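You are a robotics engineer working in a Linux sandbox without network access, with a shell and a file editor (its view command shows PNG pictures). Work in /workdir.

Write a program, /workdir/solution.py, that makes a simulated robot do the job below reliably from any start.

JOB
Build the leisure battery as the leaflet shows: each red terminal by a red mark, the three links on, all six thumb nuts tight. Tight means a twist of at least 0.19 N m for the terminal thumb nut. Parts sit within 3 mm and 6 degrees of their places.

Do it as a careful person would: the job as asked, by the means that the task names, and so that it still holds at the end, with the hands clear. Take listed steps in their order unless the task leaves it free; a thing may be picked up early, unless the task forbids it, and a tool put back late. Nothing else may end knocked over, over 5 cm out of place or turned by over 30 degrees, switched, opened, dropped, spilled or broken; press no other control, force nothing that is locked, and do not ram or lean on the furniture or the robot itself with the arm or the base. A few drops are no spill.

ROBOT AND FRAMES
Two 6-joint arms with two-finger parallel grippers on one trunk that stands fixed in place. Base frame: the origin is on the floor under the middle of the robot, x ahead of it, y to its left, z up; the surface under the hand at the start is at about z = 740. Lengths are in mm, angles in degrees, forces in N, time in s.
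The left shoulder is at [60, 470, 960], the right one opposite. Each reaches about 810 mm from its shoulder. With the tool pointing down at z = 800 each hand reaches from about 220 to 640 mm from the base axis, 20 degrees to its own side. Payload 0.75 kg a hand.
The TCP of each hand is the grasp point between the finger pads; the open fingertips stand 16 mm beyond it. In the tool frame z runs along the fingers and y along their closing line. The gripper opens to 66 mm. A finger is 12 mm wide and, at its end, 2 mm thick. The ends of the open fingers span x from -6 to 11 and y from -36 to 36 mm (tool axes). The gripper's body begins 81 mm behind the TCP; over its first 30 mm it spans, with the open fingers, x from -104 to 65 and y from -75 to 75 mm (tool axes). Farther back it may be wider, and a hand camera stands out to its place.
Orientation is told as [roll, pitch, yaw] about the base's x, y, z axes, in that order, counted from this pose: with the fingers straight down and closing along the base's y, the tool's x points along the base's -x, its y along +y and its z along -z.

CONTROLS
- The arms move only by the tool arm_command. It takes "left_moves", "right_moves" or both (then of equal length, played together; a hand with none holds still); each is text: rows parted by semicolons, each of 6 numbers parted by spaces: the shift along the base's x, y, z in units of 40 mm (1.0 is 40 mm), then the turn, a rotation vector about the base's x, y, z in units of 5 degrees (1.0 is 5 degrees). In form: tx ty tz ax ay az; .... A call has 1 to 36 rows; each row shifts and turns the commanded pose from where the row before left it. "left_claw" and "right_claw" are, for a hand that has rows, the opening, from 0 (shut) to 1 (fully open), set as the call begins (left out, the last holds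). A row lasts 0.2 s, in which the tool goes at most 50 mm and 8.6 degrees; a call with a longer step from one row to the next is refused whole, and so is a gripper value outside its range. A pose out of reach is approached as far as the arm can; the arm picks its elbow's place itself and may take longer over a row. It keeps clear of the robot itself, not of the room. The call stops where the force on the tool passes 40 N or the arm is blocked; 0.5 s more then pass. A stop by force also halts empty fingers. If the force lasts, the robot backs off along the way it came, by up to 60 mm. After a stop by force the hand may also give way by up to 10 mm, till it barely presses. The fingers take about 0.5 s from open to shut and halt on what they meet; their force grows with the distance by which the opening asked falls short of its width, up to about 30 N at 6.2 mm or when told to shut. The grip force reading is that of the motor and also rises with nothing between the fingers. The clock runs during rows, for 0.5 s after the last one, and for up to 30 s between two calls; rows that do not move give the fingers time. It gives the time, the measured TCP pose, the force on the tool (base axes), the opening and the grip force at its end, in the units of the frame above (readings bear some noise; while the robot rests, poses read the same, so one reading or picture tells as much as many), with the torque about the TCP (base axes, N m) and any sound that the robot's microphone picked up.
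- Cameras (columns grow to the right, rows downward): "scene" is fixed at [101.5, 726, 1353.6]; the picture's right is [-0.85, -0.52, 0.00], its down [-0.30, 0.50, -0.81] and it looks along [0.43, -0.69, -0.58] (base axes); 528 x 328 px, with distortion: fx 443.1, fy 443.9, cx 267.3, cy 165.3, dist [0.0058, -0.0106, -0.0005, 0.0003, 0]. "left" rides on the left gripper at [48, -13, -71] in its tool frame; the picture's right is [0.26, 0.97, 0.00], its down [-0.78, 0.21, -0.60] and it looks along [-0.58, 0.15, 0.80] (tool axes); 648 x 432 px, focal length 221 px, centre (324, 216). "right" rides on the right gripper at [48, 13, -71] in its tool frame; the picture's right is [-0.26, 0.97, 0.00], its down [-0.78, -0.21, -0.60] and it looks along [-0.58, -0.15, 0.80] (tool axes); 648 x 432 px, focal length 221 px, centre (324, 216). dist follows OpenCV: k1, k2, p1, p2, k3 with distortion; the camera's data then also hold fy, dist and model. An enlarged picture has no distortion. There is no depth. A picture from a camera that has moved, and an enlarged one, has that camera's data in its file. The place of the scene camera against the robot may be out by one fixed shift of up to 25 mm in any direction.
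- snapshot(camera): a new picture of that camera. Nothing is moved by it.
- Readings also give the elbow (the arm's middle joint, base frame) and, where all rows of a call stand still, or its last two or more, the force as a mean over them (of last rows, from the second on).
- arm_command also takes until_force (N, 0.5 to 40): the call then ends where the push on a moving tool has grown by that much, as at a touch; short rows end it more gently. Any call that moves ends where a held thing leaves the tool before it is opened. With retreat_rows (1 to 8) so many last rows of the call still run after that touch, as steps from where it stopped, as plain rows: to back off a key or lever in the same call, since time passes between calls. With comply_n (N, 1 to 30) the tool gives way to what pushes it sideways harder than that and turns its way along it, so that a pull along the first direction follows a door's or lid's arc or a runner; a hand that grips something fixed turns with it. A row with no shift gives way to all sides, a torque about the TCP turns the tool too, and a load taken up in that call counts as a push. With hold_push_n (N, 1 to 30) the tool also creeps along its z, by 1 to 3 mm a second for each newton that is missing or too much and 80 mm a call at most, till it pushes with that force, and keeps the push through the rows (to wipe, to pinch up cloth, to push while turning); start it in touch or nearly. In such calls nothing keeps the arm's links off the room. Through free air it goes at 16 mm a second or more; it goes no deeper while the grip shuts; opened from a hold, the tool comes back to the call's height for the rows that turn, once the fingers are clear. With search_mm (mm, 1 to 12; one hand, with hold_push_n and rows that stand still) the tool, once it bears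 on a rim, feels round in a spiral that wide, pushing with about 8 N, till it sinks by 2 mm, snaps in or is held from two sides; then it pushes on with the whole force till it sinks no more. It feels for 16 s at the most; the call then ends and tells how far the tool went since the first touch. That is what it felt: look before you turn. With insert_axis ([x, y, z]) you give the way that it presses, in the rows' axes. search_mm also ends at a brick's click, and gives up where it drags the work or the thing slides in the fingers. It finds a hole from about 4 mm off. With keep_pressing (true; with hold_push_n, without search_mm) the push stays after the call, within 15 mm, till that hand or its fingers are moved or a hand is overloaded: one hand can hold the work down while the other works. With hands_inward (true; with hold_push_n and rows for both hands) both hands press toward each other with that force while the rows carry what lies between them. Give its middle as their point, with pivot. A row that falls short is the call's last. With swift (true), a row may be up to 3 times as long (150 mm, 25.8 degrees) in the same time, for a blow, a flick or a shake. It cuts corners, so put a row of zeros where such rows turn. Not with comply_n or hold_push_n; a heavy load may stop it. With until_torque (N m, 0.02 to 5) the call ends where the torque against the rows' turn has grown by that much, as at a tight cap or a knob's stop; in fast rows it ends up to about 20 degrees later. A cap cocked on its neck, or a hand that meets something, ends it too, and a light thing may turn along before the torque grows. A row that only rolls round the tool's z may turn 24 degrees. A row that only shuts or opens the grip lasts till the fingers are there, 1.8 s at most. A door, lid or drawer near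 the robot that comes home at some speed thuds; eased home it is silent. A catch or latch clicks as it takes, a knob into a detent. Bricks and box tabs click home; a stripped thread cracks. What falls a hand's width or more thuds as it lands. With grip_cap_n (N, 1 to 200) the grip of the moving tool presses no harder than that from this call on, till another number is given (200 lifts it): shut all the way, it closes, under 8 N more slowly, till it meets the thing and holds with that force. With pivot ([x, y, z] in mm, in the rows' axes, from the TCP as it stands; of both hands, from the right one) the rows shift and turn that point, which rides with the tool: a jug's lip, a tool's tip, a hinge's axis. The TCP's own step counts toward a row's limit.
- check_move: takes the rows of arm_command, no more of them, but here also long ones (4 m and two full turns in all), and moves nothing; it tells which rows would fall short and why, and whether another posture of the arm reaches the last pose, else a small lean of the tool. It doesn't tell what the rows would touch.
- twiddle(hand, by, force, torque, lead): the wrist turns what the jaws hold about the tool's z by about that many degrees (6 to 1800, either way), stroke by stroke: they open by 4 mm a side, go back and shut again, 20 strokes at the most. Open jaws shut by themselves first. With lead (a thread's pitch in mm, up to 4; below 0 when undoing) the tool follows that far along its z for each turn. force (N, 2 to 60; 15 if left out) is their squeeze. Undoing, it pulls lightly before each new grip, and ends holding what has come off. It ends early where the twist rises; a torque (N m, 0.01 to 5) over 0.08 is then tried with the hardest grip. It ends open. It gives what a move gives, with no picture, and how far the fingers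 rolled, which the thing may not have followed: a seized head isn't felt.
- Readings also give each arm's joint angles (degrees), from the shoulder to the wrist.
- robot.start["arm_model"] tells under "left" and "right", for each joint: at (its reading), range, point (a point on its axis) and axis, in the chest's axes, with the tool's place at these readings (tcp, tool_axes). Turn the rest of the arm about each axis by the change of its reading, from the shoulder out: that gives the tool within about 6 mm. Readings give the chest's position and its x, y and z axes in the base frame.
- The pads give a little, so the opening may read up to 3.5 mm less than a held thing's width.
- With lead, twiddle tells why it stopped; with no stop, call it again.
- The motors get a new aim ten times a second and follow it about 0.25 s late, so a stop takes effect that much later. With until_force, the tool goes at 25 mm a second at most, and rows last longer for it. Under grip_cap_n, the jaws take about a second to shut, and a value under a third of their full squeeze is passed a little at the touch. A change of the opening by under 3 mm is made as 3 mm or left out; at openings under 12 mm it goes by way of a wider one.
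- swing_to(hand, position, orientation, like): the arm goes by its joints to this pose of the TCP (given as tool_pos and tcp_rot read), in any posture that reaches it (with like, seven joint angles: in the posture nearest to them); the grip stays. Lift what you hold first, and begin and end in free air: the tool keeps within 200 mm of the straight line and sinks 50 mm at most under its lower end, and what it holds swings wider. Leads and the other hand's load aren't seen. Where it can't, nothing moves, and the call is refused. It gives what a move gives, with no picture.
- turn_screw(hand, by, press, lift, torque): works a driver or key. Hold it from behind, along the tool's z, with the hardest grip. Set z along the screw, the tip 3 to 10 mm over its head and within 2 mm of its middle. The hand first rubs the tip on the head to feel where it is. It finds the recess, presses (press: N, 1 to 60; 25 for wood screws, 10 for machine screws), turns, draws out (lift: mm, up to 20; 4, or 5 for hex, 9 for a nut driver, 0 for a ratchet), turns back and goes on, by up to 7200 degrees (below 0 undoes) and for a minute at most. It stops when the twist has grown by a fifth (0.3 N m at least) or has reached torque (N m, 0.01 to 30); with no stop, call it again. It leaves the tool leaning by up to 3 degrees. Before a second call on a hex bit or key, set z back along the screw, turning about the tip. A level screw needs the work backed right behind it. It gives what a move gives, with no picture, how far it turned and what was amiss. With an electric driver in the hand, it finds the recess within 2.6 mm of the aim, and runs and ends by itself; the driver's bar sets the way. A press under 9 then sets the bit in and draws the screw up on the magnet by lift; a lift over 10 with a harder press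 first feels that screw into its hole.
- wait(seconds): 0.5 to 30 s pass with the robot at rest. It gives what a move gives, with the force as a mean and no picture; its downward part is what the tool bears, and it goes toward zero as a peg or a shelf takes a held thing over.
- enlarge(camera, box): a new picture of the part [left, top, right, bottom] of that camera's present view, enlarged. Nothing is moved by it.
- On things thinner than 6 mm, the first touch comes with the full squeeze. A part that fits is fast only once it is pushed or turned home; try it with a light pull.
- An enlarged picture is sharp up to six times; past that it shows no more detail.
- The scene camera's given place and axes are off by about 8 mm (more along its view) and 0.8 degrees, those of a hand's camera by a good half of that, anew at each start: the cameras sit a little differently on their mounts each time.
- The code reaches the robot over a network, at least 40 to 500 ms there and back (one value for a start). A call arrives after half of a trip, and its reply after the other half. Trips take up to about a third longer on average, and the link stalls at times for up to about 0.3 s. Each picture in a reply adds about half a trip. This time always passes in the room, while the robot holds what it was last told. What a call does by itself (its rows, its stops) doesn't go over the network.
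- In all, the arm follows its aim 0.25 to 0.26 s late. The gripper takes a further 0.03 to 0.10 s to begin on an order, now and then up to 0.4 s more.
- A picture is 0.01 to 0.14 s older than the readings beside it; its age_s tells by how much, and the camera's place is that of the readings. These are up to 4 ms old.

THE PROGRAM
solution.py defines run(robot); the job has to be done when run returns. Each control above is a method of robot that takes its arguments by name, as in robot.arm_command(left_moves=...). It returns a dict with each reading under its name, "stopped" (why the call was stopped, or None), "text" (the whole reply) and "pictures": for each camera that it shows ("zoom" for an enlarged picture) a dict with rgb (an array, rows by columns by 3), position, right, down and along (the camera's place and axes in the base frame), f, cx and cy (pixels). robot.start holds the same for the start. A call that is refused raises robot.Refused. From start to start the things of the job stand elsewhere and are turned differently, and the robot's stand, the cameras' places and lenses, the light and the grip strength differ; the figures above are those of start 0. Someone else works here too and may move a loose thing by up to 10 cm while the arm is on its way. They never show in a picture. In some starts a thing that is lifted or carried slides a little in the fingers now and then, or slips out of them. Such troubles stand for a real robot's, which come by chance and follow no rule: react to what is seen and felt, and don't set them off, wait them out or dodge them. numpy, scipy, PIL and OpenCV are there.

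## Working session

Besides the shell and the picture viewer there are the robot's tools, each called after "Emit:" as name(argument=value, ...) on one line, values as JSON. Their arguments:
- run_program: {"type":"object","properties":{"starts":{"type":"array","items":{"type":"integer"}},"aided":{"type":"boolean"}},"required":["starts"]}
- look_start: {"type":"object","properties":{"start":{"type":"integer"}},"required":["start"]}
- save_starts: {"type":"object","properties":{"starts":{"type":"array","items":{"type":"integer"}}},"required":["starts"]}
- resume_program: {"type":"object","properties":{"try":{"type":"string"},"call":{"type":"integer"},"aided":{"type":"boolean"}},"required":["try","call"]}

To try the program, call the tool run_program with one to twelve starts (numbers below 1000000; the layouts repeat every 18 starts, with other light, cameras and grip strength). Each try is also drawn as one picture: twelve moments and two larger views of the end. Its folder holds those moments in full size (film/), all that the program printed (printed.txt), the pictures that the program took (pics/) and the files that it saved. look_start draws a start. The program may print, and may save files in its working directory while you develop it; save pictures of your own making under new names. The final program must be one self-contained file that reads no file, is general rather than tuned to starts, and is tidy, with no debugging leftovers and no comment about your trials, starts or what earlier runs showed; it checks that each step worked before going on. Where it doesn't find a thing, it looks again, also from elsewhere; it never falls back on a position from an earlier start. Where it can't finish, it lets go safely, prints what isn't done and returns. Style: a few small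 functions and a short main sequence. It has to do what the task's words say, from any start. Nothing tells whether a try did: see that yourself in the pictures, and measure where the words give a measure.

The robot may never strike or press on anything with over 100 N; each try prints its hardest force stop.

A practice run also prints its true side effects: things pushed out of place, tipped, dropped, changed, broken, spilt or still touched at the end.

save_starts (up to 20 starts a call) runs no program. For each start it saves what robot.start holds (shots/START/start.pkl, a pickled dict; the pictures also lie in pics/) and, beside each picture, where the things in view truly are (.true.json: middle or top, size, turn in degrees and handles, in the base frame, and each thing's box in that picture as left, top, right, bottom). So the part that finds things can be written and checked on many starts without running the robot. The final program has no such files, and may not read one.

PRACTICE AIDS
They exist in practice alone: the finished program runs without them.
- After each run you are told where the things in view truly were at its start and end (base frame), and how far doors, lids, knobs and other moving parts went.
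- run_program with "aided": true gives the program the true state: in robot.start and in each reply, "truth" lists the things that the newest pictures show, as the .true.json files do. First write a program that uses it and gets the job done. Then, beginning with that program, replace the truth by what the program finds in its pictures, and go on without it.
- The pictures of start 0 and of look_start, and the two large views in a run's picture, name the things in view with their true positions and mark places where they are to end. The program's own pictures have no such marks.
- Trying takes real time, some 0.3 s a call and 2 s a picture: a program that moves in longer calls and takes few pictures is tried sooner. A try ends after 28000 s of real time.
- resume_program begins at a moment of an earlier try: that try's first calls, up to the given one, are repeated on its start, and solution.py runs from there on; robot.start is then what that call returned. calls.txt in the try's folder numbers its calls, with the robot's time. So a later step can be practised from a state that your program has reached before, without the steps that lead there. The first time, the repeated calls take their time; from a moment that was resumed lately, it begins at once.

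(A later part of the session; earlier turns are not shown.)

```bash
cd /workdir; ls; ls src dev; wc -l src/*; cat src/a_motion.py src/b_shapes.py
```

```text
dev
pics
runs
shots
solution.py
src
start0
tmp
dev:
__pycache__
calls.py
collect.py
data.py
dbg.py
dip.py
dips.py
dp.sh
ds.py
e1.py
ed.py
exp_dip.py
final.py
fit0.py
fit1.py
fit2.py
fric.py
fric2.py
fric3.py
jt.py
lay.py
lib.py
main.py
mk.py
mon.sh
moves.py
ov.py
replay.py
sheet.py
snug.py
stub.py
t1.py
t10.py
t11.py
t12.py
t13.py
t2.py
t3.py
t4.py
t5.py
t6.py
t7.py
t8.py
t9.py
tap.py
tcol.py
tfall.py
tly.py
tmap.py
tplan.py
tr.py
tsurvey.py
tsurvey2.py
vis.py
xp.py

src:
__pycache__
a_motion.py
b_shapes.py
c_vision.py
d_bench.py
e_hands.py
f_plan.py
g_build.py
      0 src/__pycache__
    210 src/a_motion.py
    120 src/b_shapes.py
    292 src/c_vision.py
    163 src/d_bench.py
    174 src/e_hands.py
    174 src/f_plan.py
    218 src/g_build.py
   1351 total
"""Builds the leisure battery: four cells into the case, three links on, six thumb nuts tight."""
from contextlib import suppress
from itertools import product

import cv2
import numpy as np
from scipy import ndimage, optimize
from scipy.spatial.transform import Rotation

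TABLE = 740.0
UP = np.array([0.0, 0.0, 1.0])


class Trouble(Exception):
    """A step did not work out."""


# ---------------------------------------------------------------- geometry

def turn(vector):
    return cv2.Rodrigues(np.radians(np.asarray(vector, float)))[0]


def turn_of(rotation):
    return Rotation.from_matrix(rotation).as_rotvec(degrees=True)


def frame(position=(0, 0, 0), rotation=np.eye(3)):
    pose = np.eye(4)
    pose[:3, :3], pose[:3, 3] = rotation, position
    return pose


def shift(x=0.0, y=0.0, z=0.0):
    return frame((x, y, z))


def spin(x=0.0, y=0.0, z=0.0):
    return frame(rotation=turn((x, y, z)))


def upright(x, y, yaw=0.0, z=TABLE):
    return shift(x, y, z) @ spin(z=yaw)


def apply(pose, points):
    return np.asarray(points, float) @ pose[:3, :3].T + pose[:3, 3]


def yaw_of(pose):
    return np.degrees(np.arctan2(pose[1, 0], pose[0, 0]))


def lean_of(pose):
    return np.degrees(np.arccos(np.clip(pose[2, 2], -1, 1)))


def apart(a, b):
    """Level distance between two poses."""
    return float(np.hypot(*(a[:2, 3] - b[:2, 3])))


inv = np.linalg.inv
DOWN = spin(y=180)


# ---------------------------------------------------------------- arms

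UPPER_ARM, FOREARM, HAND = np.array([60.0, 0.0, 300.0]), 300.0, 199.7
FRICTION = np.array([0.11, 0.8, 0.38, 0.13, 0.23, 0.13])
STRETCH = 598.0
STILL = np.zeros(6)


def lead(q, slack, weight):
    """How far each joint's aim has to lie off its place: against the arm's weight, a cell's weight and friction."""
    upper, fore, hand = np.cos(np.radians([q[1] - 79, q[1] + q[2], q[1] + q[2] + q[4]]))
    own = [0, 0.9 * upper + 0.5 * fore, 0.3 * fore + 0.6 * hand, 0, 0, 0]
    load = [0, 0.78 * upper + 0.77 * fore + 0.5 * hand, 1.2 * fore + 0.8 * hand, 0, 1.5 * hand, 0]
    return FRICTION * slack * (1 + weight * np.array([0, 0.2, 0.35, 0, 0.1, 0])) - own - weight * np.array(load)


class Arm:
    """One arm. Poses are true ones as far as known: bias holds how far the joints lie off their readings."""

    def __init__(self, robot, side):
        self.robot, self.side = robot, side
        self.sign = 1 if side == "left" else -1
        self.shoulder = np.array([60.0, 470.0 * self.sign, 960.0])
        along = np.array([-0.5772, 0.1525 * self.sign, 0.8023])
        right = np.array([0.2555 * self.sign, 0.9668, 0.0])
        self.mount = frame((48.1, -12.7 * self.sign, -70.8), np.c_[right, np.cross(along, right), along])
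        self.usual_bias, self.bias, self.slack = np.zeros((3, 6))
        self.load, self.grip, self.hold, self.weight, self.calibrated = None, None, None, 0.0, False
        self.read(robot.start)

    def read(self, reply):
        rotation = Rotation.from_euler("xyz", reply[self.side + "_tcp_rot"], degrees=True).as_matrix()
        self.joints = self.solve(frame(reply[self.side + "_tool_pos"], rotation) @ DOWN)
        self.gap = reply[self.side + "_finger_gap"]
        self.squeeze, self.twist = reply[self.side + "_gripper_force"], reply[self.side + "_wrist_torque"][2]
        self.reply = reply

    def forward(self, q):
        upper = turn((0, 0, q[0])) @ turn((0, q[1], 0))
        fore = upper @ turn((0, q[2], 0))
        hand = fore @ turn((q[3], 0, 0)) @ turn((0, q[4], 0)) @ turn((q[5], 0, 0))
        position = self.shoulder + upper @ UPPER_ARM + fore[:, 0] * FOREARM + hand[:, 0] * HAND
        return frame(position, hand @ turn((0, 90, 0)))

    def wrist(self, pose):
        return pose[:3, 3] - pose[:3, 2] * HAND - self.shoulder

    def solve(self, pose, stretch=605.9):
        w, upper = self.wrist(pose), np.linalg.norm(UPPER_ARM)
        span = min(np.linalg.norm(w), stretch)
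        rise = np.arctan2(w[2], np.hypot(w[0], w[1]))
        above = np.arccos((upper ** 2 + span ** 2 - FOREARM ** 2) / (2 * upper * span))
        below = np.arccos((FOREARM ** 2 + span ** 2 - upper ** 2) / (2 * FOREARM * span))
        waist, fore = np.degrees([np.arctan2(w[1], w[0]), below - rise])
        shoulder = np.degrees(np.arctan2(UPPER_ARM[2], UPPER_ARM[0]) - rise - above)
        m = (turn((0, 0, waist)) @ turn((0, fore, 0))).T @ pose[:3, :3] @ turn((0, -90, 0))
        hand = [np.arctan2(m[1, 0], -m[2, 0]), np.arccos(np.clip(m[0, 0], -1, 1)), np.arctan2(m[0, 1], m[0, 2])]
        return np.r_[waist, shoulder, fore - shoulder, np.degrees(hand)]

    @property
    def pose(self):
        return self.forward(self.joints + self.bias)

    @property
    def aim(self):
        return self.forward(self.joints + lead(self.joints, self.slack, self.weight))

    def path(self, first, goal, step):
        """Joint readings along the straight way to the goal, with the wrist turning the way its range allows."""
        last = self.solve(goal, STRETCH) - self.bias
        a, b = self.forward(first)[:3, 3], self.forward(last)[:3, 3]
        change = last - first
        angle = np.hypot(change[0] - change[5], change[1] + change[2] + change[4]) + abs(change[3])
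        count = int(np.ceil(max(np.linalg.norm(b - a) / step, angle / 6.5, 1)))
        shares = np.arange(1, count + 1) / count
        return [self.solve(frame(a + (b - a) * s, self.forward(first + change * s)[:3, :3]), 601) for s in shares]

    def rows(self, goals, step, weight=None):
        """Rows that go straight from goal to goal, leading each joint by its sag and friction."""
        rows, before = [], self.joints
        told = self.aim
        self.weight = self.weight if weight is None else weight
        for goal in goals:
            for joints in self.path(before, goal, step):
                self.slack = np.clip(self.slack + (joints - before) / 0.1, -1, 1)
                pose = self.forward(joints + lead(joints, self.slack, self.weight))
                row = np.r_[(pose[:3, 3] - told[:3, 3]) / 40, turn_of(pose[:3, :3] @ told[:3, :3].T) / 5]
                parts = int(np.ceil(max(np.linalg.norm(row[:3]) / 1.24, np.linalg.norm(row[3:]) / 1.7,
                                        abs(joints - before)[2] / (2.5 if self.weight else 6), 1e-9)))
                rows += [row / parts] * parts
                told, before = pose, joints
        return rows

    def play(self, rows, claw=None, **options):
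        """Plays the rows and lets the hand come to rest. Tells why it was stopped, if it was."""
        if claw is not None:
            options[self.side + "_claw"] = float(np.clip(claw / 66, 0, 1))
        rows = [*rows, STILL]
        for k in range(0, len(rows), 36):
            options[self.side + "_moves"] = ";".join(" ".join("%.5f" % v for v in row) for row in rows[k:k + 36])
            self.read(self.robot.arm_command(**options))
            if self.reply["stopped"]: DBG("STOP", self.side, self.pose[:3, 3], self.reply["stopped"][:90])  #DBG
            if self.load and self.gap < self.grip.width / 2:
                name, self.load, self.weight = self.load.shape.name, None, 0.0
                raise Trouble("the %s slipped out of the fingers" % name)
            if self.reply["stopped"]:
                return self.reply["stopped"]
        return None

    def move(self, *goals, step=35.0, weight=None, claw=None):
        return self.play(self.rows(goals, step, weight), claw)

    def roll(self, to, rate=24.0, first=(), **options):
        """Turns the wrist alone to that angle, by rate degrees a row, after the first rows."""
        angle = to - self.joints[5]
        count = int(abs(angle) // rate) + 1
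        self.slack[5] = np.sign(angle)
        row = np.r_[0, 0, 0, self.aim[:3, 2] * angle / count / 5]
        return self.play([*first] + [row] * count, swift=True, **options)

    def reach(self, goal, within=1.0, point=(0, 0, 0), tries=5, **options):
        """Moves to the goal and corrects until the point (tool frame) lies within so many mm of its place."""
        for _ in range(tries):
            stopped = self.move(goal, **options)
            error = inv(goal) @ self.pose
            miss = (apply(error, point) - point) * (1, 1, 0.4)
            DBG("reach", self.side, apply(error, point) - point, turn_of(error[:3, :3]), self.joints + self.bias - self.solve(goal))  #DBG
            if stopped or max(np.linalg.norm(miss), np.linalg.norm(turn_of(error[:3, :3])) * 0.8) < within:
                break
        return stopped

    def grasp(self, width):
        """Sets the fingers to that width in mm while the hand stands still."""
        return self.play([STILL], width)

    def span(self, pose):
        """How far the arm is stretched with the tool at that pose; infinite where its joints can't go there."""
        w, q = self.wrist(pose), self.solve(pose)
        allowed = np.hypot(w[0], w[1]) > 170 and abs(q[5] - self.bias[5]) < 167 and abs(q[3]) < 100 and 12 < q[4] < 120
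        return np.linalg.norm(w) if allowed else np.inf

    def distance(self, points):
        """Level distance from the shoulder."""
        return np.linalg.norm(np.asarray(points)[..., :2] - self.shoulder[:2], axis=-1)


# ---------------------------------------------------------------- shapes of the parts

TINTS = {"light": (1 / 3, 1 / 3, 1 / 3), "red": (0.8, -1.2, 0.4), "blue": (-1, 0, 1), "green": (-0.5, 1, -0.5),
         "yellow": (0.2, 0.8, -1), "white": (0, 0, 1), "any": (0, 0, 0)}
TINTS.update({"not " + name: tuple(-v for v in weights) for name, weights in list(TINTS.items())})
FAR, NEAR = 1, -1
BAY_X = (-87.0, -41.0, 5.0, 51.0)
RIM, FLOOR, STUD_Y, WASHER = 45.0, 7.0, 28.0, 91.0


def line(a, b, inward, tint, count, shows=0):
    """Edge samples as rows: point, direction, inward normal, what the inside has more of, and from which side
    it shows (FAR, NEAR or 0 for both)."""
    a, b = np.array(a, float), np.array(b, float)
    along = (b - a) / np.linalg.norm(b - a)
    return [np.r_[a + (b - a) * s, along, inward, TINTS[tint], shows] for s in (np.arange(count) + 1) / (count + 1)]


def oblong(x, y, z, size, tint, counts, shows=0):
    w, l = size[0] / 2, size[1] / 2
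    return [row for s in (-1, 1) for row in
            line((x - w, y + s * l, z), (x + w, y + s * l, z), (0, -s, 0), tint, counts[0], shows)
            + line((x + s * w, y - l, z), (x + s * w, y + l, z), (-s, 0, 0), tint, counts[1], shows)]


def circle(x, y, z, radius, tint, count, shows=0):
    angles = np.arange(count) * 2 * np.pi / count
    return [np.r_[x + radius * c, y + radius * s, z, -s, c, 0, -c, -s, 0, TINTS[tint], shows]
            for c, s in zip(np.cos(angles), np.sin(angles))]


def block(x, y, size, low, high):
    return [x - size[0] / 2, y - size[1] / 2, low], [x + size[0] / 2, y + size[1] / 2, high]


class Shape:
    """Edges to fit, blocks that fill it, and a patch to spot it by: place, tint, radius, least rough score.
    turns is the angle after which it looks the same, nudges how far round the patch it is sought."""

    def __init__(self, name, edges, blocks=(), key=None, turns=360, nudges=1):
        self.name, self.kind, self.key, self.turns, self.nudges = name, name.split()[-1], key, turns, nudges
        self.edges, self.blocks = np.array(edges), np.array(blocks, float).reshape(-1, 2, 3)
        self.middle = self.edges[:, :3].mean(0) * UP
        self.heavy = self.kind in ("case", "cell")


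def case_shape():
    edges = oblong(0, 0, RIM, (228, 118), "blue", (18, 9), FAR) + oblong(95, 0, RIM + 3, (28, 90), "green", (4, 12))
    for bay, x in enumerate(BAY_X):
        red = STUD_SIDE[bay]
        edges += oblong(x, 0, RIM, (41.2, 91.2), "not light", (4, 8))
        edges += oblong(x, 52.5 * red, RIM, (26, 9), "red", (5, 2))
        edges += oblong(x, -52.5 * red, RIM, (26, 9), "not light", (3, 1))
    blocks = [block(0, 0, (228, 118), 0, RIM), block(95, 0, (14, 50), RIM, 49.5)]
    return Shape("case", edges, blocks, ((95, 0, RIM + 3), "green", 30, 0.025))


def cell_shape(name, cap):
    """A cell with its red terminal at +y; cap is the side (+1, -1 or 0) whose terminal is capped."""
    edges = oblong(0, 0, 78.2, (39.6, 89.7), "blue", (7, 16), FAR) + circle(0, 0, 95.1, 8.05, "light", 24, FAR)
    blocks = [block(0, 0, (39.6, 89.7), 0, 78.2), block(0, 0, (15, 15), 0, 95.1)]
    for side, tint, radius in ((1, "red", 12), (-1, "not white", 10.5)):
        y = STUD_Y * side
        edges += circle(0, y, 83.4, 14.05, tint, 26, FAR) + circle(0, y, 80.9, 14.05, tint, 26, NEAR)
        edges += circle(0, y, 99.9, radius, tint, 20, FAR) if side == cap else circle(0, y, 84, 8.1, "white", 24)
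        blocks += [block(0, y, (1.8 * radius,) * 2, 0, 99.9) if side == cap else block(0, y, (6, 6), 0, 98)]
    return Shape(name, edges, blocks, ((0, STUD_Y, 95 if cap == 1 else 83), "red", 14, 0.08))


def link_shape():
    edges = oblong(0, 0, 2.3, (65.5, 17.4), "any", (18, 5)) + oblong(0, 0, 11.3, (15.7, 17.8), "yellow", (7, 7), FAR)
    edges += oblong(0, 0, 2.8, (16, 17.8), "yellow", (0, 7))
    edges += circle(-23, 0, 2.3, -4.2, "any", 14, FAR) + circle(23, 0, 2.3, -4.2, "any", 14, FAR)
    return Shape("link", edges, [block(0, 0, (66, 18), 0, 2.3), block(0, 0, (15.7, 17.8), 0, 11.3)],
                 ((0, 0, 12), "yellow", 9, 0.06), 180)


def nut_shape():
    edges = circle(0, 0, 22, 12.55, "any", 40) + circle(0, 0, 22, 3.17, "not light", 20)
    return Shape("nut", edges, [block(0, 0, (24, 24), 0, 22)], ((0, 0, 22), "not light", 3.2, 0.085), 1)


def lying_cell_shape():
    """A cell on its broad side, with its terminals towards +x."""
    top = (0, 0, 39.4, (77, 87.5), "blue")
    edges = oblong(*top, (12, 14), FAR) + oblong(*top, (4, 4), NEAR) + oblong(20, 0, 39.6, (24.2, 60.2), "not blue", (7, 14))
    return Shape("lying cell", edges, [block(0, 0, (77.6, 89.7), 0, 39.4), block(50, 0, (20, 80), 10, 30)],
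                 ((-8, 0, 39.4), "blue", 30, 0.1), nudges=5)


def joined(parts, bare=()):
    """One shape of several, given as (shape, pose) and spotted by the last; those in bare only hide what lies behind."""
    edges = [np.c_[apply(pose, s.edges[:, :3]), s.edges[:, 3:6] @ pose[:3, :3].T, s.edges[:, 6:9] @ pose[:3, :3].T,
                   s.edges[:, 9:]] for s, pose in parts]
    blocks = [np.sort(apply(pose, s.blocks), axis=1) for s, pose in [*parts, *bare]]
    (first, _), (last, pose) = parts[0], parts[-1]
    return Shape(first.name, np.vstack(edges), np.vstack(blocks), (apply(pose, last.key[0]), *last.key[1:3], first.key[3]))


def finger_shape(gap):
    edges = []
    for s in (1, -1):
        y = gap / 2 - 0.06
        near, outer, far = (8.5, s * y, 16), (8.5, s * (y + 1.64), 16), (-1.45, s * y, 16)
        edges += line(near, far, (0, 0.7 * s, -0.7), "not light", 6) + line(near, outer, -UP, "not light", 1)
        edges += line(outer, (13.65, s * (y + 13.22), -10), (-1, 0, 0), "not light", 14)
        edges += line(far, (-10.6, s * (y + 2.49), -10), (0, s, 0), "not light", 14)
    return Shape("fingers", edges)


STUD_SIDE = (1, -1, 1, -1)
CASE, LINK, NUT = case_shape(), link_shape(), nut_shape()
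MINUS_CELL, LINK_CELL, PLUS_CELL = cell_shape("minus cell", -1), cell_shape("link cell", 0), cell_shape("plus cell", 1)
CELLS = (MINUS_CELL, LINK_CELL, PLUS_CELL)
LYING_CELL = lying_cell_shape()
FALLEN = (LYING_CELL,)
FINGER = np.array([(9.5, -0.7, 17), (9.5, 3, 17), (-2.5, -0.7, 17), (-2.5, 3, 17), (15, 14, -10), (-12, 2, -10),
                   (23, 38, -52), (23, 5, -52), (-32, 5, -60), (-32, 45, -60)])wc: src/__pycache__: Is a directory
```

```bash
cd /workdir; cat src/c_vision.py src/d_bench.py
```

```text
# ---------------------------------------------------------------- seeing

class View:
    """A picture of a hand camera, with the joint readings at which it was taken."""

    def __init__(self, arm, picture):
        self.arm, self.joints, self.gap = arm, arm.joints, arm.gap
        self.rgb = cv2.GaussianBlur(np.asarray(picture["rgb"], np.float32) / 255, (0, 0), 0.7)
        self.f, self.centre = picture["f"], np.array([picture["cx"], picture["cy"]]) - 0.5
        self.refresh()

    def follow(self, bias):
        self.tool = self.arm.forward(self.joints + bias)
        self.camera = self.tool @ self.arm.mount
        self.to_camera = inv(self.camera)

    def refresh(self):
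        """Takes in the arm's present camera mount and joint bias, and marks what the fingers leave clear."""
        self.follow(self.arm.bias)
        self.clear = np.zeros(self.rgb.shape[:2], np.uint8)
        self.clear[3:-3, 3:-3] = 1
        for s in (1, -1):
            corners = self.pixels(apply(self.tool, (FINGER + (0, self.gap / 2, 0)) * (1, s, 1)))
            cv2.fillConvexPoly(self.clear, cv2.convexHull(np.round(corners).astype(np.int32)), 0)

    def pixels(self, points):
        p = apply(self.to_camera, points)
        return p[..., :2] / np.maximum(p[..., 2:], 1.0) * self.f + self.centre

    def sample(self, image, pixels):
        flat = np.clip(pixels, -5, 5000).reshape(-1, pixels.shape[-2], 2).astype(np.float32)
        values = cv2.remap(image, flat, None, cv2.INTER_LINEAR)
        return values.reshape(pixels.shape[:-1] + image.shape[2:])

    def hidden(self, points, things):
        """Which points lie behind the blocks of the things, given as (shape, pose)."""
        hit = np.zeros(len(points), bool)
        for shape, pose in things:
            start, eye = apply(inv(pose), points)[:, None], apply(inv(pose), self.camera[:3, 3])
            a = (shape.blocks[:, 0] + 0.05 - start) / (eye - start + 1e-9)
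            b = (shape.blocks[:, 1] - 0.05 - start) / (eye - start + 1e-9)
            enter, leave = np.minimum(a, b).max(2), np.maximum(a, b).min(2)
            hit |= ((leave > np.maximum(enter, 0)) & (enter < 1)).any(1)
        return hit

    def visible(self, shape, pose, others=()):
        points, inward = apply(pose, shape.edges[:, :3]), shape.edges[:, 6:9] @ pose[:3, :3].T
        rays = self.camera[:3, 3] - points
        far_side = (rays * inward).sum(1) > 0.02 * np.linalg.norm(rays, axis=1)
        seen = (self.sample(self.clear, self.pixels(points)) > 0) & (shape.edges[:, 12] != np.where(far_side, NEAR, FAR))
        return seen & ~self.hidden(points, [(shape, pose), *others]) & (rays @ pose[:3, 2] > 0)

    def from_above(self, image, height, corner, size, grain=1.0):
        """The picture laid out on a level plane: rows run along x, columns along y."""
        plane = np.array([[0, grain, corner[0]], [grain, 0, corner[1]], [0, 0, height], [0, 0, 1]])
        lens = np.array([[self.f, 0, self.centre[0]], [0, self.f, self.centre[1]], [0, 0, 1]])
        warp = lens @ self.to_camera[:3] @ plane
        laid = cv2.warpPerspective(image, warp, size[::-1], flags=cv2.INTER_LINEAR | cv2.WARP_INVERSE_MAP)
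        rows, columns = np.ogrid[:size[0], :size[1]]
        laid[warp[2, 0] * columns + warp[2, 1] * rows + warp[2, 2] < 10] = 0
        return laid


def contrast(change, tints):
    """How strongly a colour change across each edge agrees with what the edge should show."""
    return np.where(tints.any(-1), (change * tints).sum(-1), np.linalg.norm(change, axis=-1) * 0.6)


def seek_edges(view, edges, pose, reach):
    """Looks across each edge, reach mm either way. Gives found pixels, normals, offsets and strengths."""
    at, ahead, inside = (view.pixels(apply(pose, edges[:, :3] + d))
                         for d in (0, 0.1 * edges[:, 3:6], 0.1 * edges[:, 6:9]))
    normal = (ahead - at)[:, ::-1] * (1, -1)
    normal /= np.linalg.norm(normal, axis=1, keepdims=True) + 1e-9
    scale = ((inside - at) * normal).sum(1) * 10
    normal *= np.sign(scale)[:, None]
    step = np.maximum(0.5, reach * abs(scale) / 5)
    ticks = np.arange(-8, 9)
    colours = view.sample(view.rgb, at[:, None] + (normal * step[:, None])[:, None] * ticks[:, None])
    strength = contrast(colours[:, 4:] + colours[:, 3:-1] - colours[:, 1:-3] - colours[:, :-4], edges[:, None, 9:12]) / 2
    best = np.argmax((strength * np.exp(-0.5 * (ticks[2:-2] / 5) ** 2))[:, 1:-1], axis=1) + 1
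    a, b, c = (strength[np.arange(len(best)), best + k] for k in (-1, 0, 1))
    offset = (best - 6 + np.clip(0.5 * (a - c) / np.minimum(a - 2 * b + c, -1e-9), -1, 1)) * step
    return at + normal * offset[:, None], normal, offset / step, b


def settle(view, edges, pose, reach, prior):
    """Moves the pose so that the edges lie on those in the picture; prior gives further residuals and slopes."""
    found, normal, _, strength = seek_edges(view, edges, pose, reach)
    for _ in range(4):
        points = apply(pose, edges[:, :3])
        p = apply(view.to_camera, points)
        miss = ((view.pixels(points) - found) * normal).sum(1)
        push = np.c_[normal, -(normal * p[:, :2]).sum(1) / p[:, 2]] * view.f / p[:, 2:] @ view.to_camera[:3, :3]
        slopes = np.c_[push, np.radians(np.cross(points - pose[:3, 3], push))]
        spread = np.maximum(0.4, reach * view.f / p[:, 2] / 3)
        weight = (strength > 0.02) / (1 + (miss / spread) ** 2) / (2 * spread) ** 2
        extra, extra_slopes = prior(pose)
        matrix = slopes.T * weight @ slopes + extra_slopes.T @ extra_slopes + 1e-3 * np.eye(6)
        change = -np.linalg.solve(matrix, slopes.T @ (weight * miss) + extra_slopes.T @ extra)
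        pose = frame(pose[:3, 3] + change[:3], turn(change[3:]) @ pose[:3, :3])
    return pose


def standing(view, guess, lean=2.5, height=8.0):
    """Prior: the thing stands on the same plane as the guess, within what the arm's bias may be off."""
    wrist, axis = apply(view.tool, (0, 0, -HAND)), guess[:3, 2]

    def prior(pose):
        up, lever = pose[:3, 2], wrist - pose[:3, 3]
        tip = np.degrees(np.cross(axis, up))
        slopes = np.zeros((5, 6))
        slopes[:3, 3:] = (np.eye(3) - np.outer(axis, axis)) / lean
        slopes[3] = np.r_[-up, np.radians(np.cross(up, lever))] / height
        slopes[4, 3:] = axis / 15
        rise, yaw = up @ lever - axis @ (wrist - guess[:3, 3]), yaw_of(inv(guess) @ pose)
        return np.r_[tip / lean, rise / height, yaw / 15], slopes
    return prior


def match(view, shape, pose, others=()):
    """The share of the edges in view that the picture bears out, and how many are in view."""
    edges = shape.edges[view.visible(shape, pose, others)]
    if len(edges) < 12:
        return 0.0, len(edges)
    _, _, offset, strength = seek_edges(view, edges, pose, 1.8)
    return float(np.mean((abs(offset) < 1.8) & (strength > 0.03))), len(edges)


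def fit(view, shape, pose, prior, reaches=(4, 2.5, 1.5, 0.8), others=()):
    for reach in reaches:
        edges = shape.edges[view.visible(shape, pose, others)]
        if len(edges) < 12:
            break
        pose = settle(view, edges, pose, reach, prior)
    return pose


def rough_scores(view, edges, poses, width):
    """For many poses at once: how well the colours on both sides of the edges agree with the shape."""
    sides = [view.pixels(np.einsum("nij,kj->nki", poses[:, :3, :3], edges[:, :3] + s * width * edges[:, 6:9])
                         + poses[:, None, :3, 3]) for s in (1, -1)]
    seen = (view.sample(view.clear, sides[0]) > 0) & (view.sample(view.clear, sides[1]) > 0)
    agreement = contrast(view.sample(view.rgb, sides[0]) - view.sample(view.rgb, sides[1]), edges[:, 9:12])
    return (np.clip(agreement, -0.1, 0.25) * seen).sum(1) / (seen.sum(1) + 0.2 * len(edges))


def seeds(view, shape, middle, radius):
    """Places near the middle where the key patch of the shape seems to be, the likeliest first."""
    (_, _, height), tint, size, least = shape.key
    grain = size / 4
    corner = np.asarray(middle) - radius - 4 * size
    cells = (int(2 * (radius + 4 * size) / grain),) * 2
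    laid = view.from_above(view.rgb @ np.float32(TINTS[tint]), TABLE + height, corner, cells, grain)
    seen = view.from_above(view.clear, TABLE + height, corner, cells, grain).astype(np.float32)
    inner, outer = (cv2.GaussianBlur(laid * seen, (0, 0), s) / (cv2.GaussianBlur(seen, (0, 0), s) + 1e-3)
                    for s in (2.5, 6))
    response = (inner - outer) * seen
    peaks = np.argwhere((response == cv2.dilate(response, np.ones((9, 9)))) & (response > least * 0.4))
    places = [corner + p * grain for p in sorted(peaks, key=lambda p: -response[tuple(p)])]
    return [p for p in places if np.linalg.norm(p - middle) < radius][:30]


class Sighting:
    """A shape fitted in a view."""

    def __init__(self, view, shape, pose, others=()):
        self.view, self.shape, self.in_camera = view, shape, view.to_camera @ pose
        self.share, self.count = match(view, shape, pose, others)
        self.score = (self.share - 0.72) * self.count
        self.sure = self.share > 0.75 and self.count > min(0.35 * len(shape.edges), 70)

    @property
    def pose(self):
        return self.view.camera @ self.in_camera

    @property
    def footing(self):
        """Where it stands on the table, going by its bearing alone."""
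        eye, top = self.view.camera[:3, 3], apply(self.pose, self.shape.middle)
        x, y, _ = eye + (top - eye) * (TABLE + self.shape.middle[2] - eye[2]) / (top[2] - eye[2])
        return upright(x, y, yaw_of(self.pose))


def spot(view, shape, middle, radius, others=(), lean=2.5):
    """The things of that shape that stand on the table near the middle, the surest first."""
    key, _, size, least = shape.key
    width, found = float(np.clip(size / 5, 1.5, 4)), []
    nudges = np.array(list(product(range(-shape.nudges, shape.nudges + 1), repeat=2)))[::2] * width * 0.8
    turned = [spin(z=yaw) @ shift(-key[0], -key[1]) for yaw in range(0, shape.turns, 5)]
    tries = np.vstack([shift(*nudge) @ turned for nudge in nudges])
    for seed in seeds(view, shape, middle, radius + np.hypot(*key[:2])):
        poses = upright(*seed) @ tries
        scores = rough_scores(view, shape.edges[::3], poses, width)
        if scores.max() > least:
            guess = poses[np.argmax(scores)]
            reaches = np.array([2.5, 1.6, 1, 0.6, 0.4]) * width
            found.append(Sighting(view, shape, fit(view, shape, guess, standing(view, guess, lean), reaches, others), others))
    return sorted((s for s in found if s.sure), key=lambda s: -s.score)


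def track(view, shape, guess, others=(), lean=2.5, height=8.0):
    """Fits the shape where it should be; if it is not quite there, from a ring of places around that."""
    prior, wide, found = standing(view, guess, lean, height), min(np.ptp(shape.edges[:, 0]) / 8, 8.0), []
    for x, y, reach in [(0, 0, 2.5), *product((0, wide, -wide), (0, wide, -wide), [wide])]:
        pose = fit(view, shape, shift(x, y) @ guess, prior, (reach, 0.6 * reach, 2, 1.2, 0.7), others)
        found.append(Sighting(view, shape, pose, others))
        if found[-1].share > 0.88:
            break
    return max(found, key=lambda s: (s.share - 0.5) * s.count)


def calibrate(arm, views):
    """Finds where the camera sits on the hand from the outline of the fingertips in pictures of one framing."""
    view = views[0]
    kept, view.rgb = view.rgb, np.max([v.rgb for v in views], axis=0)
    view.clear[:] = 1
    edges, start = finger_shape(view.gap).edges, view.tool
    offsets = np.mgrid[-13:14:1.3, -10:11:1.3, -18:19:2.5].reshape(3, -1).T
    poses = np.array([view.camera @ frame(d) @ inv(arm.mount) for d in offsets])
    pose = poses[np.argmax(rough_scores(view, edges, poses, 0.9))]

    def prior(guess):
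        return turn_of(guess[:3, :3] @ start[:3, :3].T) / 0.4, np.c_[np.zeros((3, 3)), np.eye(3) / 0.4]
    for reach in (1.5, 1.0, 0.6, 0.4):
        pose = settle(view, edges, pose, reach, prior)
    if np.mean(abs(seek_edges(view, edges, pose, 0.5)[2]) < 2) < 0.8:
        raise Trouble("the %s camera does not see its fingertips" % arm.side)
    arm.mount, arm.calibrated, view.rgb = inv(pose) @ view.camera, True, kept


def look(arm, points=None):
    """Takes a picture with the arm's camera, enlarged to frame the points if any are given."""
    if points is None:
        return View(arm, arm.robot.snapshot(camera=arm.side)["pictures"][arm.side])
    p = apply(inv(arm.pose @ arm.mount), points)
    pixels = np.clip(p[:, :2] / np.maximum(p[:, 2:], 1) * 221 + (324, 216), 0, (648, 432))
    low, high = pixels.min(0), pixels.max(0)
    half = np.array([3, 2]) * int(np.clip(np.ceil(max((high - low) / (6, 4))), 27, 108))
    middle = np.clip(np.round((low + high) / 2), half, (648, 432) - half).astype(int)
    box = [int(v) for v in (*(middle - half), *(middle + half))]
    return View(arm, arm.robot.enlarge(camera=arm.side, box=box)["pictures"]["zoom"])


def group(sightings, radius):
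    """Sorts sightings into those of one and the same thing, the surest first, one to a view."""
    groups = []
    for s in sorted(sightings, key=lambda s: -s.score):
        at = s.footing
        near = [g for g in groups if g[0][0].shape.kind == s.shape.kind
                and (apart(g[0][1], at) < radius or s.shape.kind == "case")]
        if not near:
            groups.append([(s, at)])
            continue
        nearest = min(near, key=lambda g: apart(g[0][1], at))
        if all(other.view is not s.view for other, _ in nearest):
            nearest.append((s, at))
    return [[s for s, _ in g] for g in groups]


def tune(arms, views, groups):
    """Finds the joint biases with which the things stand level on the table, and in one place from all views."""
    def misses(biases):
        for arm, bias in zip(arms, biases.reshape(-1, 6)):
            arm.bias = arm.usual_bias = bias
        for view in views:
            view.follow(view.arm.bias)
        out = [biases / np.tile([1, 1, 1.5, 2.5, 2.5, 3], len(arms))]
        for sightings in groups:
            places = np.array([s.footing[:2, 3] for s in sightings])
            out.append((places - places.mean(0)).ravel() / 2.5)
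            for s in sightings:
                pose, grain = s.pose, s.in_camera[2, 3] / s.view.f
                doubt = grain * {"case": 1, "cell": 3}.get(s.shape.kind, 12)
                out.append(np.r_[np.degrees(pose[:2, 2]) / (0.4 * doubt), (pose[2, 3] - TABLE) / (2 * doubt)])
        return np.concatenate(out)
    misses(optimize.least_squares(misses, np.concatenate([a.bias for a in arms]), loss="cauchy", max_nfev=15).x)


def level(sighting, height=TABLE):
    """Corrects the arm's joint bias so that the thing seen stands upright at that height."""
    view, doubt = sighting.view, np.diag([0, 0.4, 0.6, 1, 1, 0])

    def miss(bias):
        view.follow(bias)
        return np.r_[sighting.pose[:2, 2] * 500, sighting.pose[2, 3] - height]
    bias = view.arm.usual_bias
    slopes = np.array([miss(bias + row * 0.1) - miss(bias) for row in doubt]).T * 10
    view.arm.bias = bias - doubt @ np.linalg.pinv(slopes) @ miss(bias)
    view.follow(view.arm.bias)


# ---------------------------------------------------------------- what is on the table

GRID, CORNER, CELLS_ACROSS = 4.0, np.array([60.0, -720.0]), (200, 380)
PLATE_EDGE, PLATE_HEIGHT = 178.0, 91.0
WANTED = {"cell": 4, "minus cell": 1, "link cell": 2, "plus cell": 1, "link": 3, "nut": 6}
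LOOKOUTS = (((250, 370, 1060, 0, 3), (250, 130, 1060, 0, 3), (410, 130, 1040, 0, -8), (470, 350, 1060, 0, -8)),
            ((330, 480, 1040, 0, 0), (300, 250, 1000, 150, 0), (260, 60, 1000, 0, 8), (400, 70, 1000, -35, -10),
             (480, 220, 1000, -30, -10), (540, 420, 1020, 0, -10)))


class Thing:
    """A thing of the job; home is where it was last taken from, seat its pose in the case once it is there."""

    def __init__(self, shape, pose):
        self.shape, self.pose, self.home, self.seat = shape, pose, pose, None

    def corners(self, margin=0.0):
        low, high = self.shape.blocks[:, 0].min(0) - margin, self.shape.blocks[:, 1].max(0) + margin
        return apply(self.pose, list(product(*zip(low, high))))


def grid_index(points):
    index = np.round((np.asarray(points)[..., :2] - CORNER) / GRID).astype(int)
    return tuple(np.moveaxis(np.clip(index, 0, np.array(CELLS_ACROSS) - 1), -1, 0))


def fill(image, corners, value):
    return cv2.fillConvexPoly(image, cv2.convexHull(np.round(corners).astype(np.int32)), value)


def covered(points):
    """The part of the map that lies within the outline round the points."""
    return fill(np.zeros(CELLS_ACROSS, np.uint8), (points[:, 1::-1] - CORNER[::-1]) / GRID, 1) > 0


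def wood(view):
    """Where the picture shows the table's wood, and where it is too bright to tell."""
    red, green, blue = np.moveaxis(view.rgb, -1, 0) + 1e-3
    warm = (red > 0.3) & (green > 0.66 * red) & (green < 1.03 * red) & (blue > 0.3 * red)
    usual = np.median(np.append((blue / red)[warm & (blue < 0.72 * red)], 0.6))
    woody = warm & (blue < min(1.3 * usual, 0.84) * red)
    return woody, ~woody & (red > 0.95) & (green > 0.95) & (blue < 0.95)


class Bench:
    """The arms, the things of the job, where the table is bare, and the part of it that is safe to use."""

    def __init__(self, robot):
        self.arms = self.left, self.right = Arm(robot, "left"), Arm(robot, "right")
        self.things, self.case, self.surveys = [], None, 0
        self.bare, self.usable = np.zeros((2, *CELLS_ACROSS), bool)

    def loose(self):
        return [t for t in self.things if t.seat is None and t.shape not in FALLEN]

    def seated(self):
        return [t for t in self.things if t.seat is not None]

    def battery(self, without=None):
        """The case with all that sits in it, as one shape."""
        parts = [(t.shape, t.seat) for t in self.seated() if t is not without]
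        return joined([(CASE, np.eye(4))] + [p for p in parts if p[0].heavy], [p for p in parts if not p[0].heavy])

    def note(self, thing, pose):
        thing.pose = pose
        for part in self.seated():
            part.pose = self.case.pose @ part.seat

    def park(self, arm, claw=None):
        if arm.pose[2, 3] < 950:
            arm.move(shift(z=960 - arm.pose[2, 3]) @ arm.pose, step=45)
        arm.move(upright(300, 420 * arm.sign, 0, 1070) @ DOWN, step=45, claw=claw)

    def look_round(self, arm, lookouts):
        """Takes a wide and an enlarged picture from each lookout, which lie a little elsewhere at each survey."""
        wide, near = [], []
        aside = shift(15 * np.sin(2 * self.surveys), 25 * np.sin(3.9 * self.surveys))
        for x, y, z, yaw, pitch in lookouts:
            arm.move(aside @ upright(x, y * arm.sign, yaw * arm.sign, z) @ spin(y=pitch) @ DOWN, step=45)
            wide.append(look(arm))
            near.append(look(arm, apply(arm.pose @ arm.mount, [(-160, -215, 221), (160, 0, 221)])))
        self.park(arm)
        if not arm.calibrated:
            calibrate(arm, wide)
        for view in wide + near:
            view.refresh()
        return wide + near

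    def survey(self):
        """Looks the table over with both hands, from further places if something is missing."""
        views, sightings, shapes = [], [], (self.battery(), *CELLS, LINK, NUT, *(FALLEN if self.case else ()))
        for arm in self.arms:
            arm.bias = arm.usual_bias
            self.park(arm, 66)
        for lookouts in LOOKOUTS:
            for view in self.look_round(self.left, lookouts) + self.look_round(self.right, lookouts):
                views.append(view)
                sightings += [s for shape in shapes for s in spot(view, shape, (420, view.camera[1, 3]), 380)]
            for radius in () if self.case else (45, 25, 15):
                tune(self.arms, views, group(sightings, radius))
            things = self.identify(group(sightings, 15))
            if len(things) > WANTED["cell"] + WANTED["link"] + WANTED["nut"]:
                break
        self.surveys += 1
        if not things:
            raise Trouble("the case is not to be seen")
        self.things, self.case = things, things[0]
        self.note(self.case, self.case.pose)
        self.map_table(views)
        DBG("survey", self.surveys, len(views), *["%s %.0f %.0f %.0f;" % (t.shape.name, *t.pose[:2, 3], yaw_of(t.pose)) for t in self.things if t.seat is None], self.left.bias, self.right.bias, bench=self)  #DBG

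    def identify(self, groups):
        """The case, what is known to sit in it, and the things that stand or lie outside it."""
        found = []
        for sightings in groups:
            votes = {s.shape: sum(o.score for o in sightings if o.shape is s.shape) for s in sightings}
            best = max(sightings, key=lambda s: (votes[s.shape], s.score))
            found.append((best.shape.kind == "case", votes[best.shape], best))
        found = [best for _, _, best in sorted(found, key=lambda f: f[:2], reverse=True)]
        if not found or found[0].shape.kind != "case":
            return []
        things = [Thing(CASE, found[0].footing), *self.seated()]
        taken = covered(things[0].corners())
        for best in found[1:]:
            kin = [t.shape for t in things if t.shape.kind == best.shape.kind]
            wanted = len(kin) < WANTED[best.shape.kind] and kin.count(best.shape) < WANTED.get(best.shape.name, 6)
            standing_free = abs(best.pose[2, 3] - TABLE) < 30 and not taken[grid_index(best.footing[:2, 3])]
            if wanted and best.share > 0.8 and standing_free:
                things.append(Thing(best.shape, best.footing))
        return things

    def map_table(self, views):
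        """Bare is the wood that joins up with the places of the things; usable is what of it lies among them."""
        seen, bare = np.zeros((2, *CELLS_ACROSS), np.float32)
        for view in views:
            woody, glaring = wood(view)
            clear = view.clear * ~glaring
            for thing in self.things:
                fill(clear, view.pixels(thing.corners(5)), 0)
            seen += view.from_above(clear, TABLE, CORNER, CELLS_ACROSS, GRID)
            bare += view.from_above(clear * woody, TABLE, CORNER, CELLS_ACROSS, GRID)
        distance, nearest = ndimage.distance_transform_edt(seen == 0, return_indices=True)
        places = np.any([covered(t.corners(12)) for t in self.things], axis=0)
        bare = ndimage.binary_closing((bare > 0.55 * seen)[tuple(nearest)] & (distance < 45 / GRID) | places)
        corners = np.vstack([t.corners() for t in self.things])
        among = self.usable | covered(np.array(list(product(*zip(corners.min(0) - 30, corners.max(0) + 30)))))
        bare |= among & ndimage.binary_closing(bare, iterations=4)
        self.bare = ndimage.binary_propagation(places, mask=ndimage.binary_opening(bare, iterations=3) | places)
        self.usable = among & self.bare

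    def terrain(self, without=(), margin=5.0):
        """How high things stand over the table, and which thing that is (-1: none of the job).
        What is not bare table may rise as steeply as the leaflet; the robot's own plate borders the table."""
        inside = ndimage.distance_transform_edt(~self.bare) * GRID
        heights, owners = np.where(self.bare, -20, np.minimum(20 + 1.75 * inside, 270)), np.full(CELLS_ACROSS, -1)
        heights[:int((PLATE_EDGE - CORNER[0]) / GRID) + 1] = PLATE_HEIGHT
        for number, thing in enumerate(self.things):
            top = thing.corners()[:, 2].max() - TABLE
            place = covered(thing.corners(margin)) & (heights < top) & (thing not in without)
            heights[place], owners[place] = top, number
        return heights, owners
```

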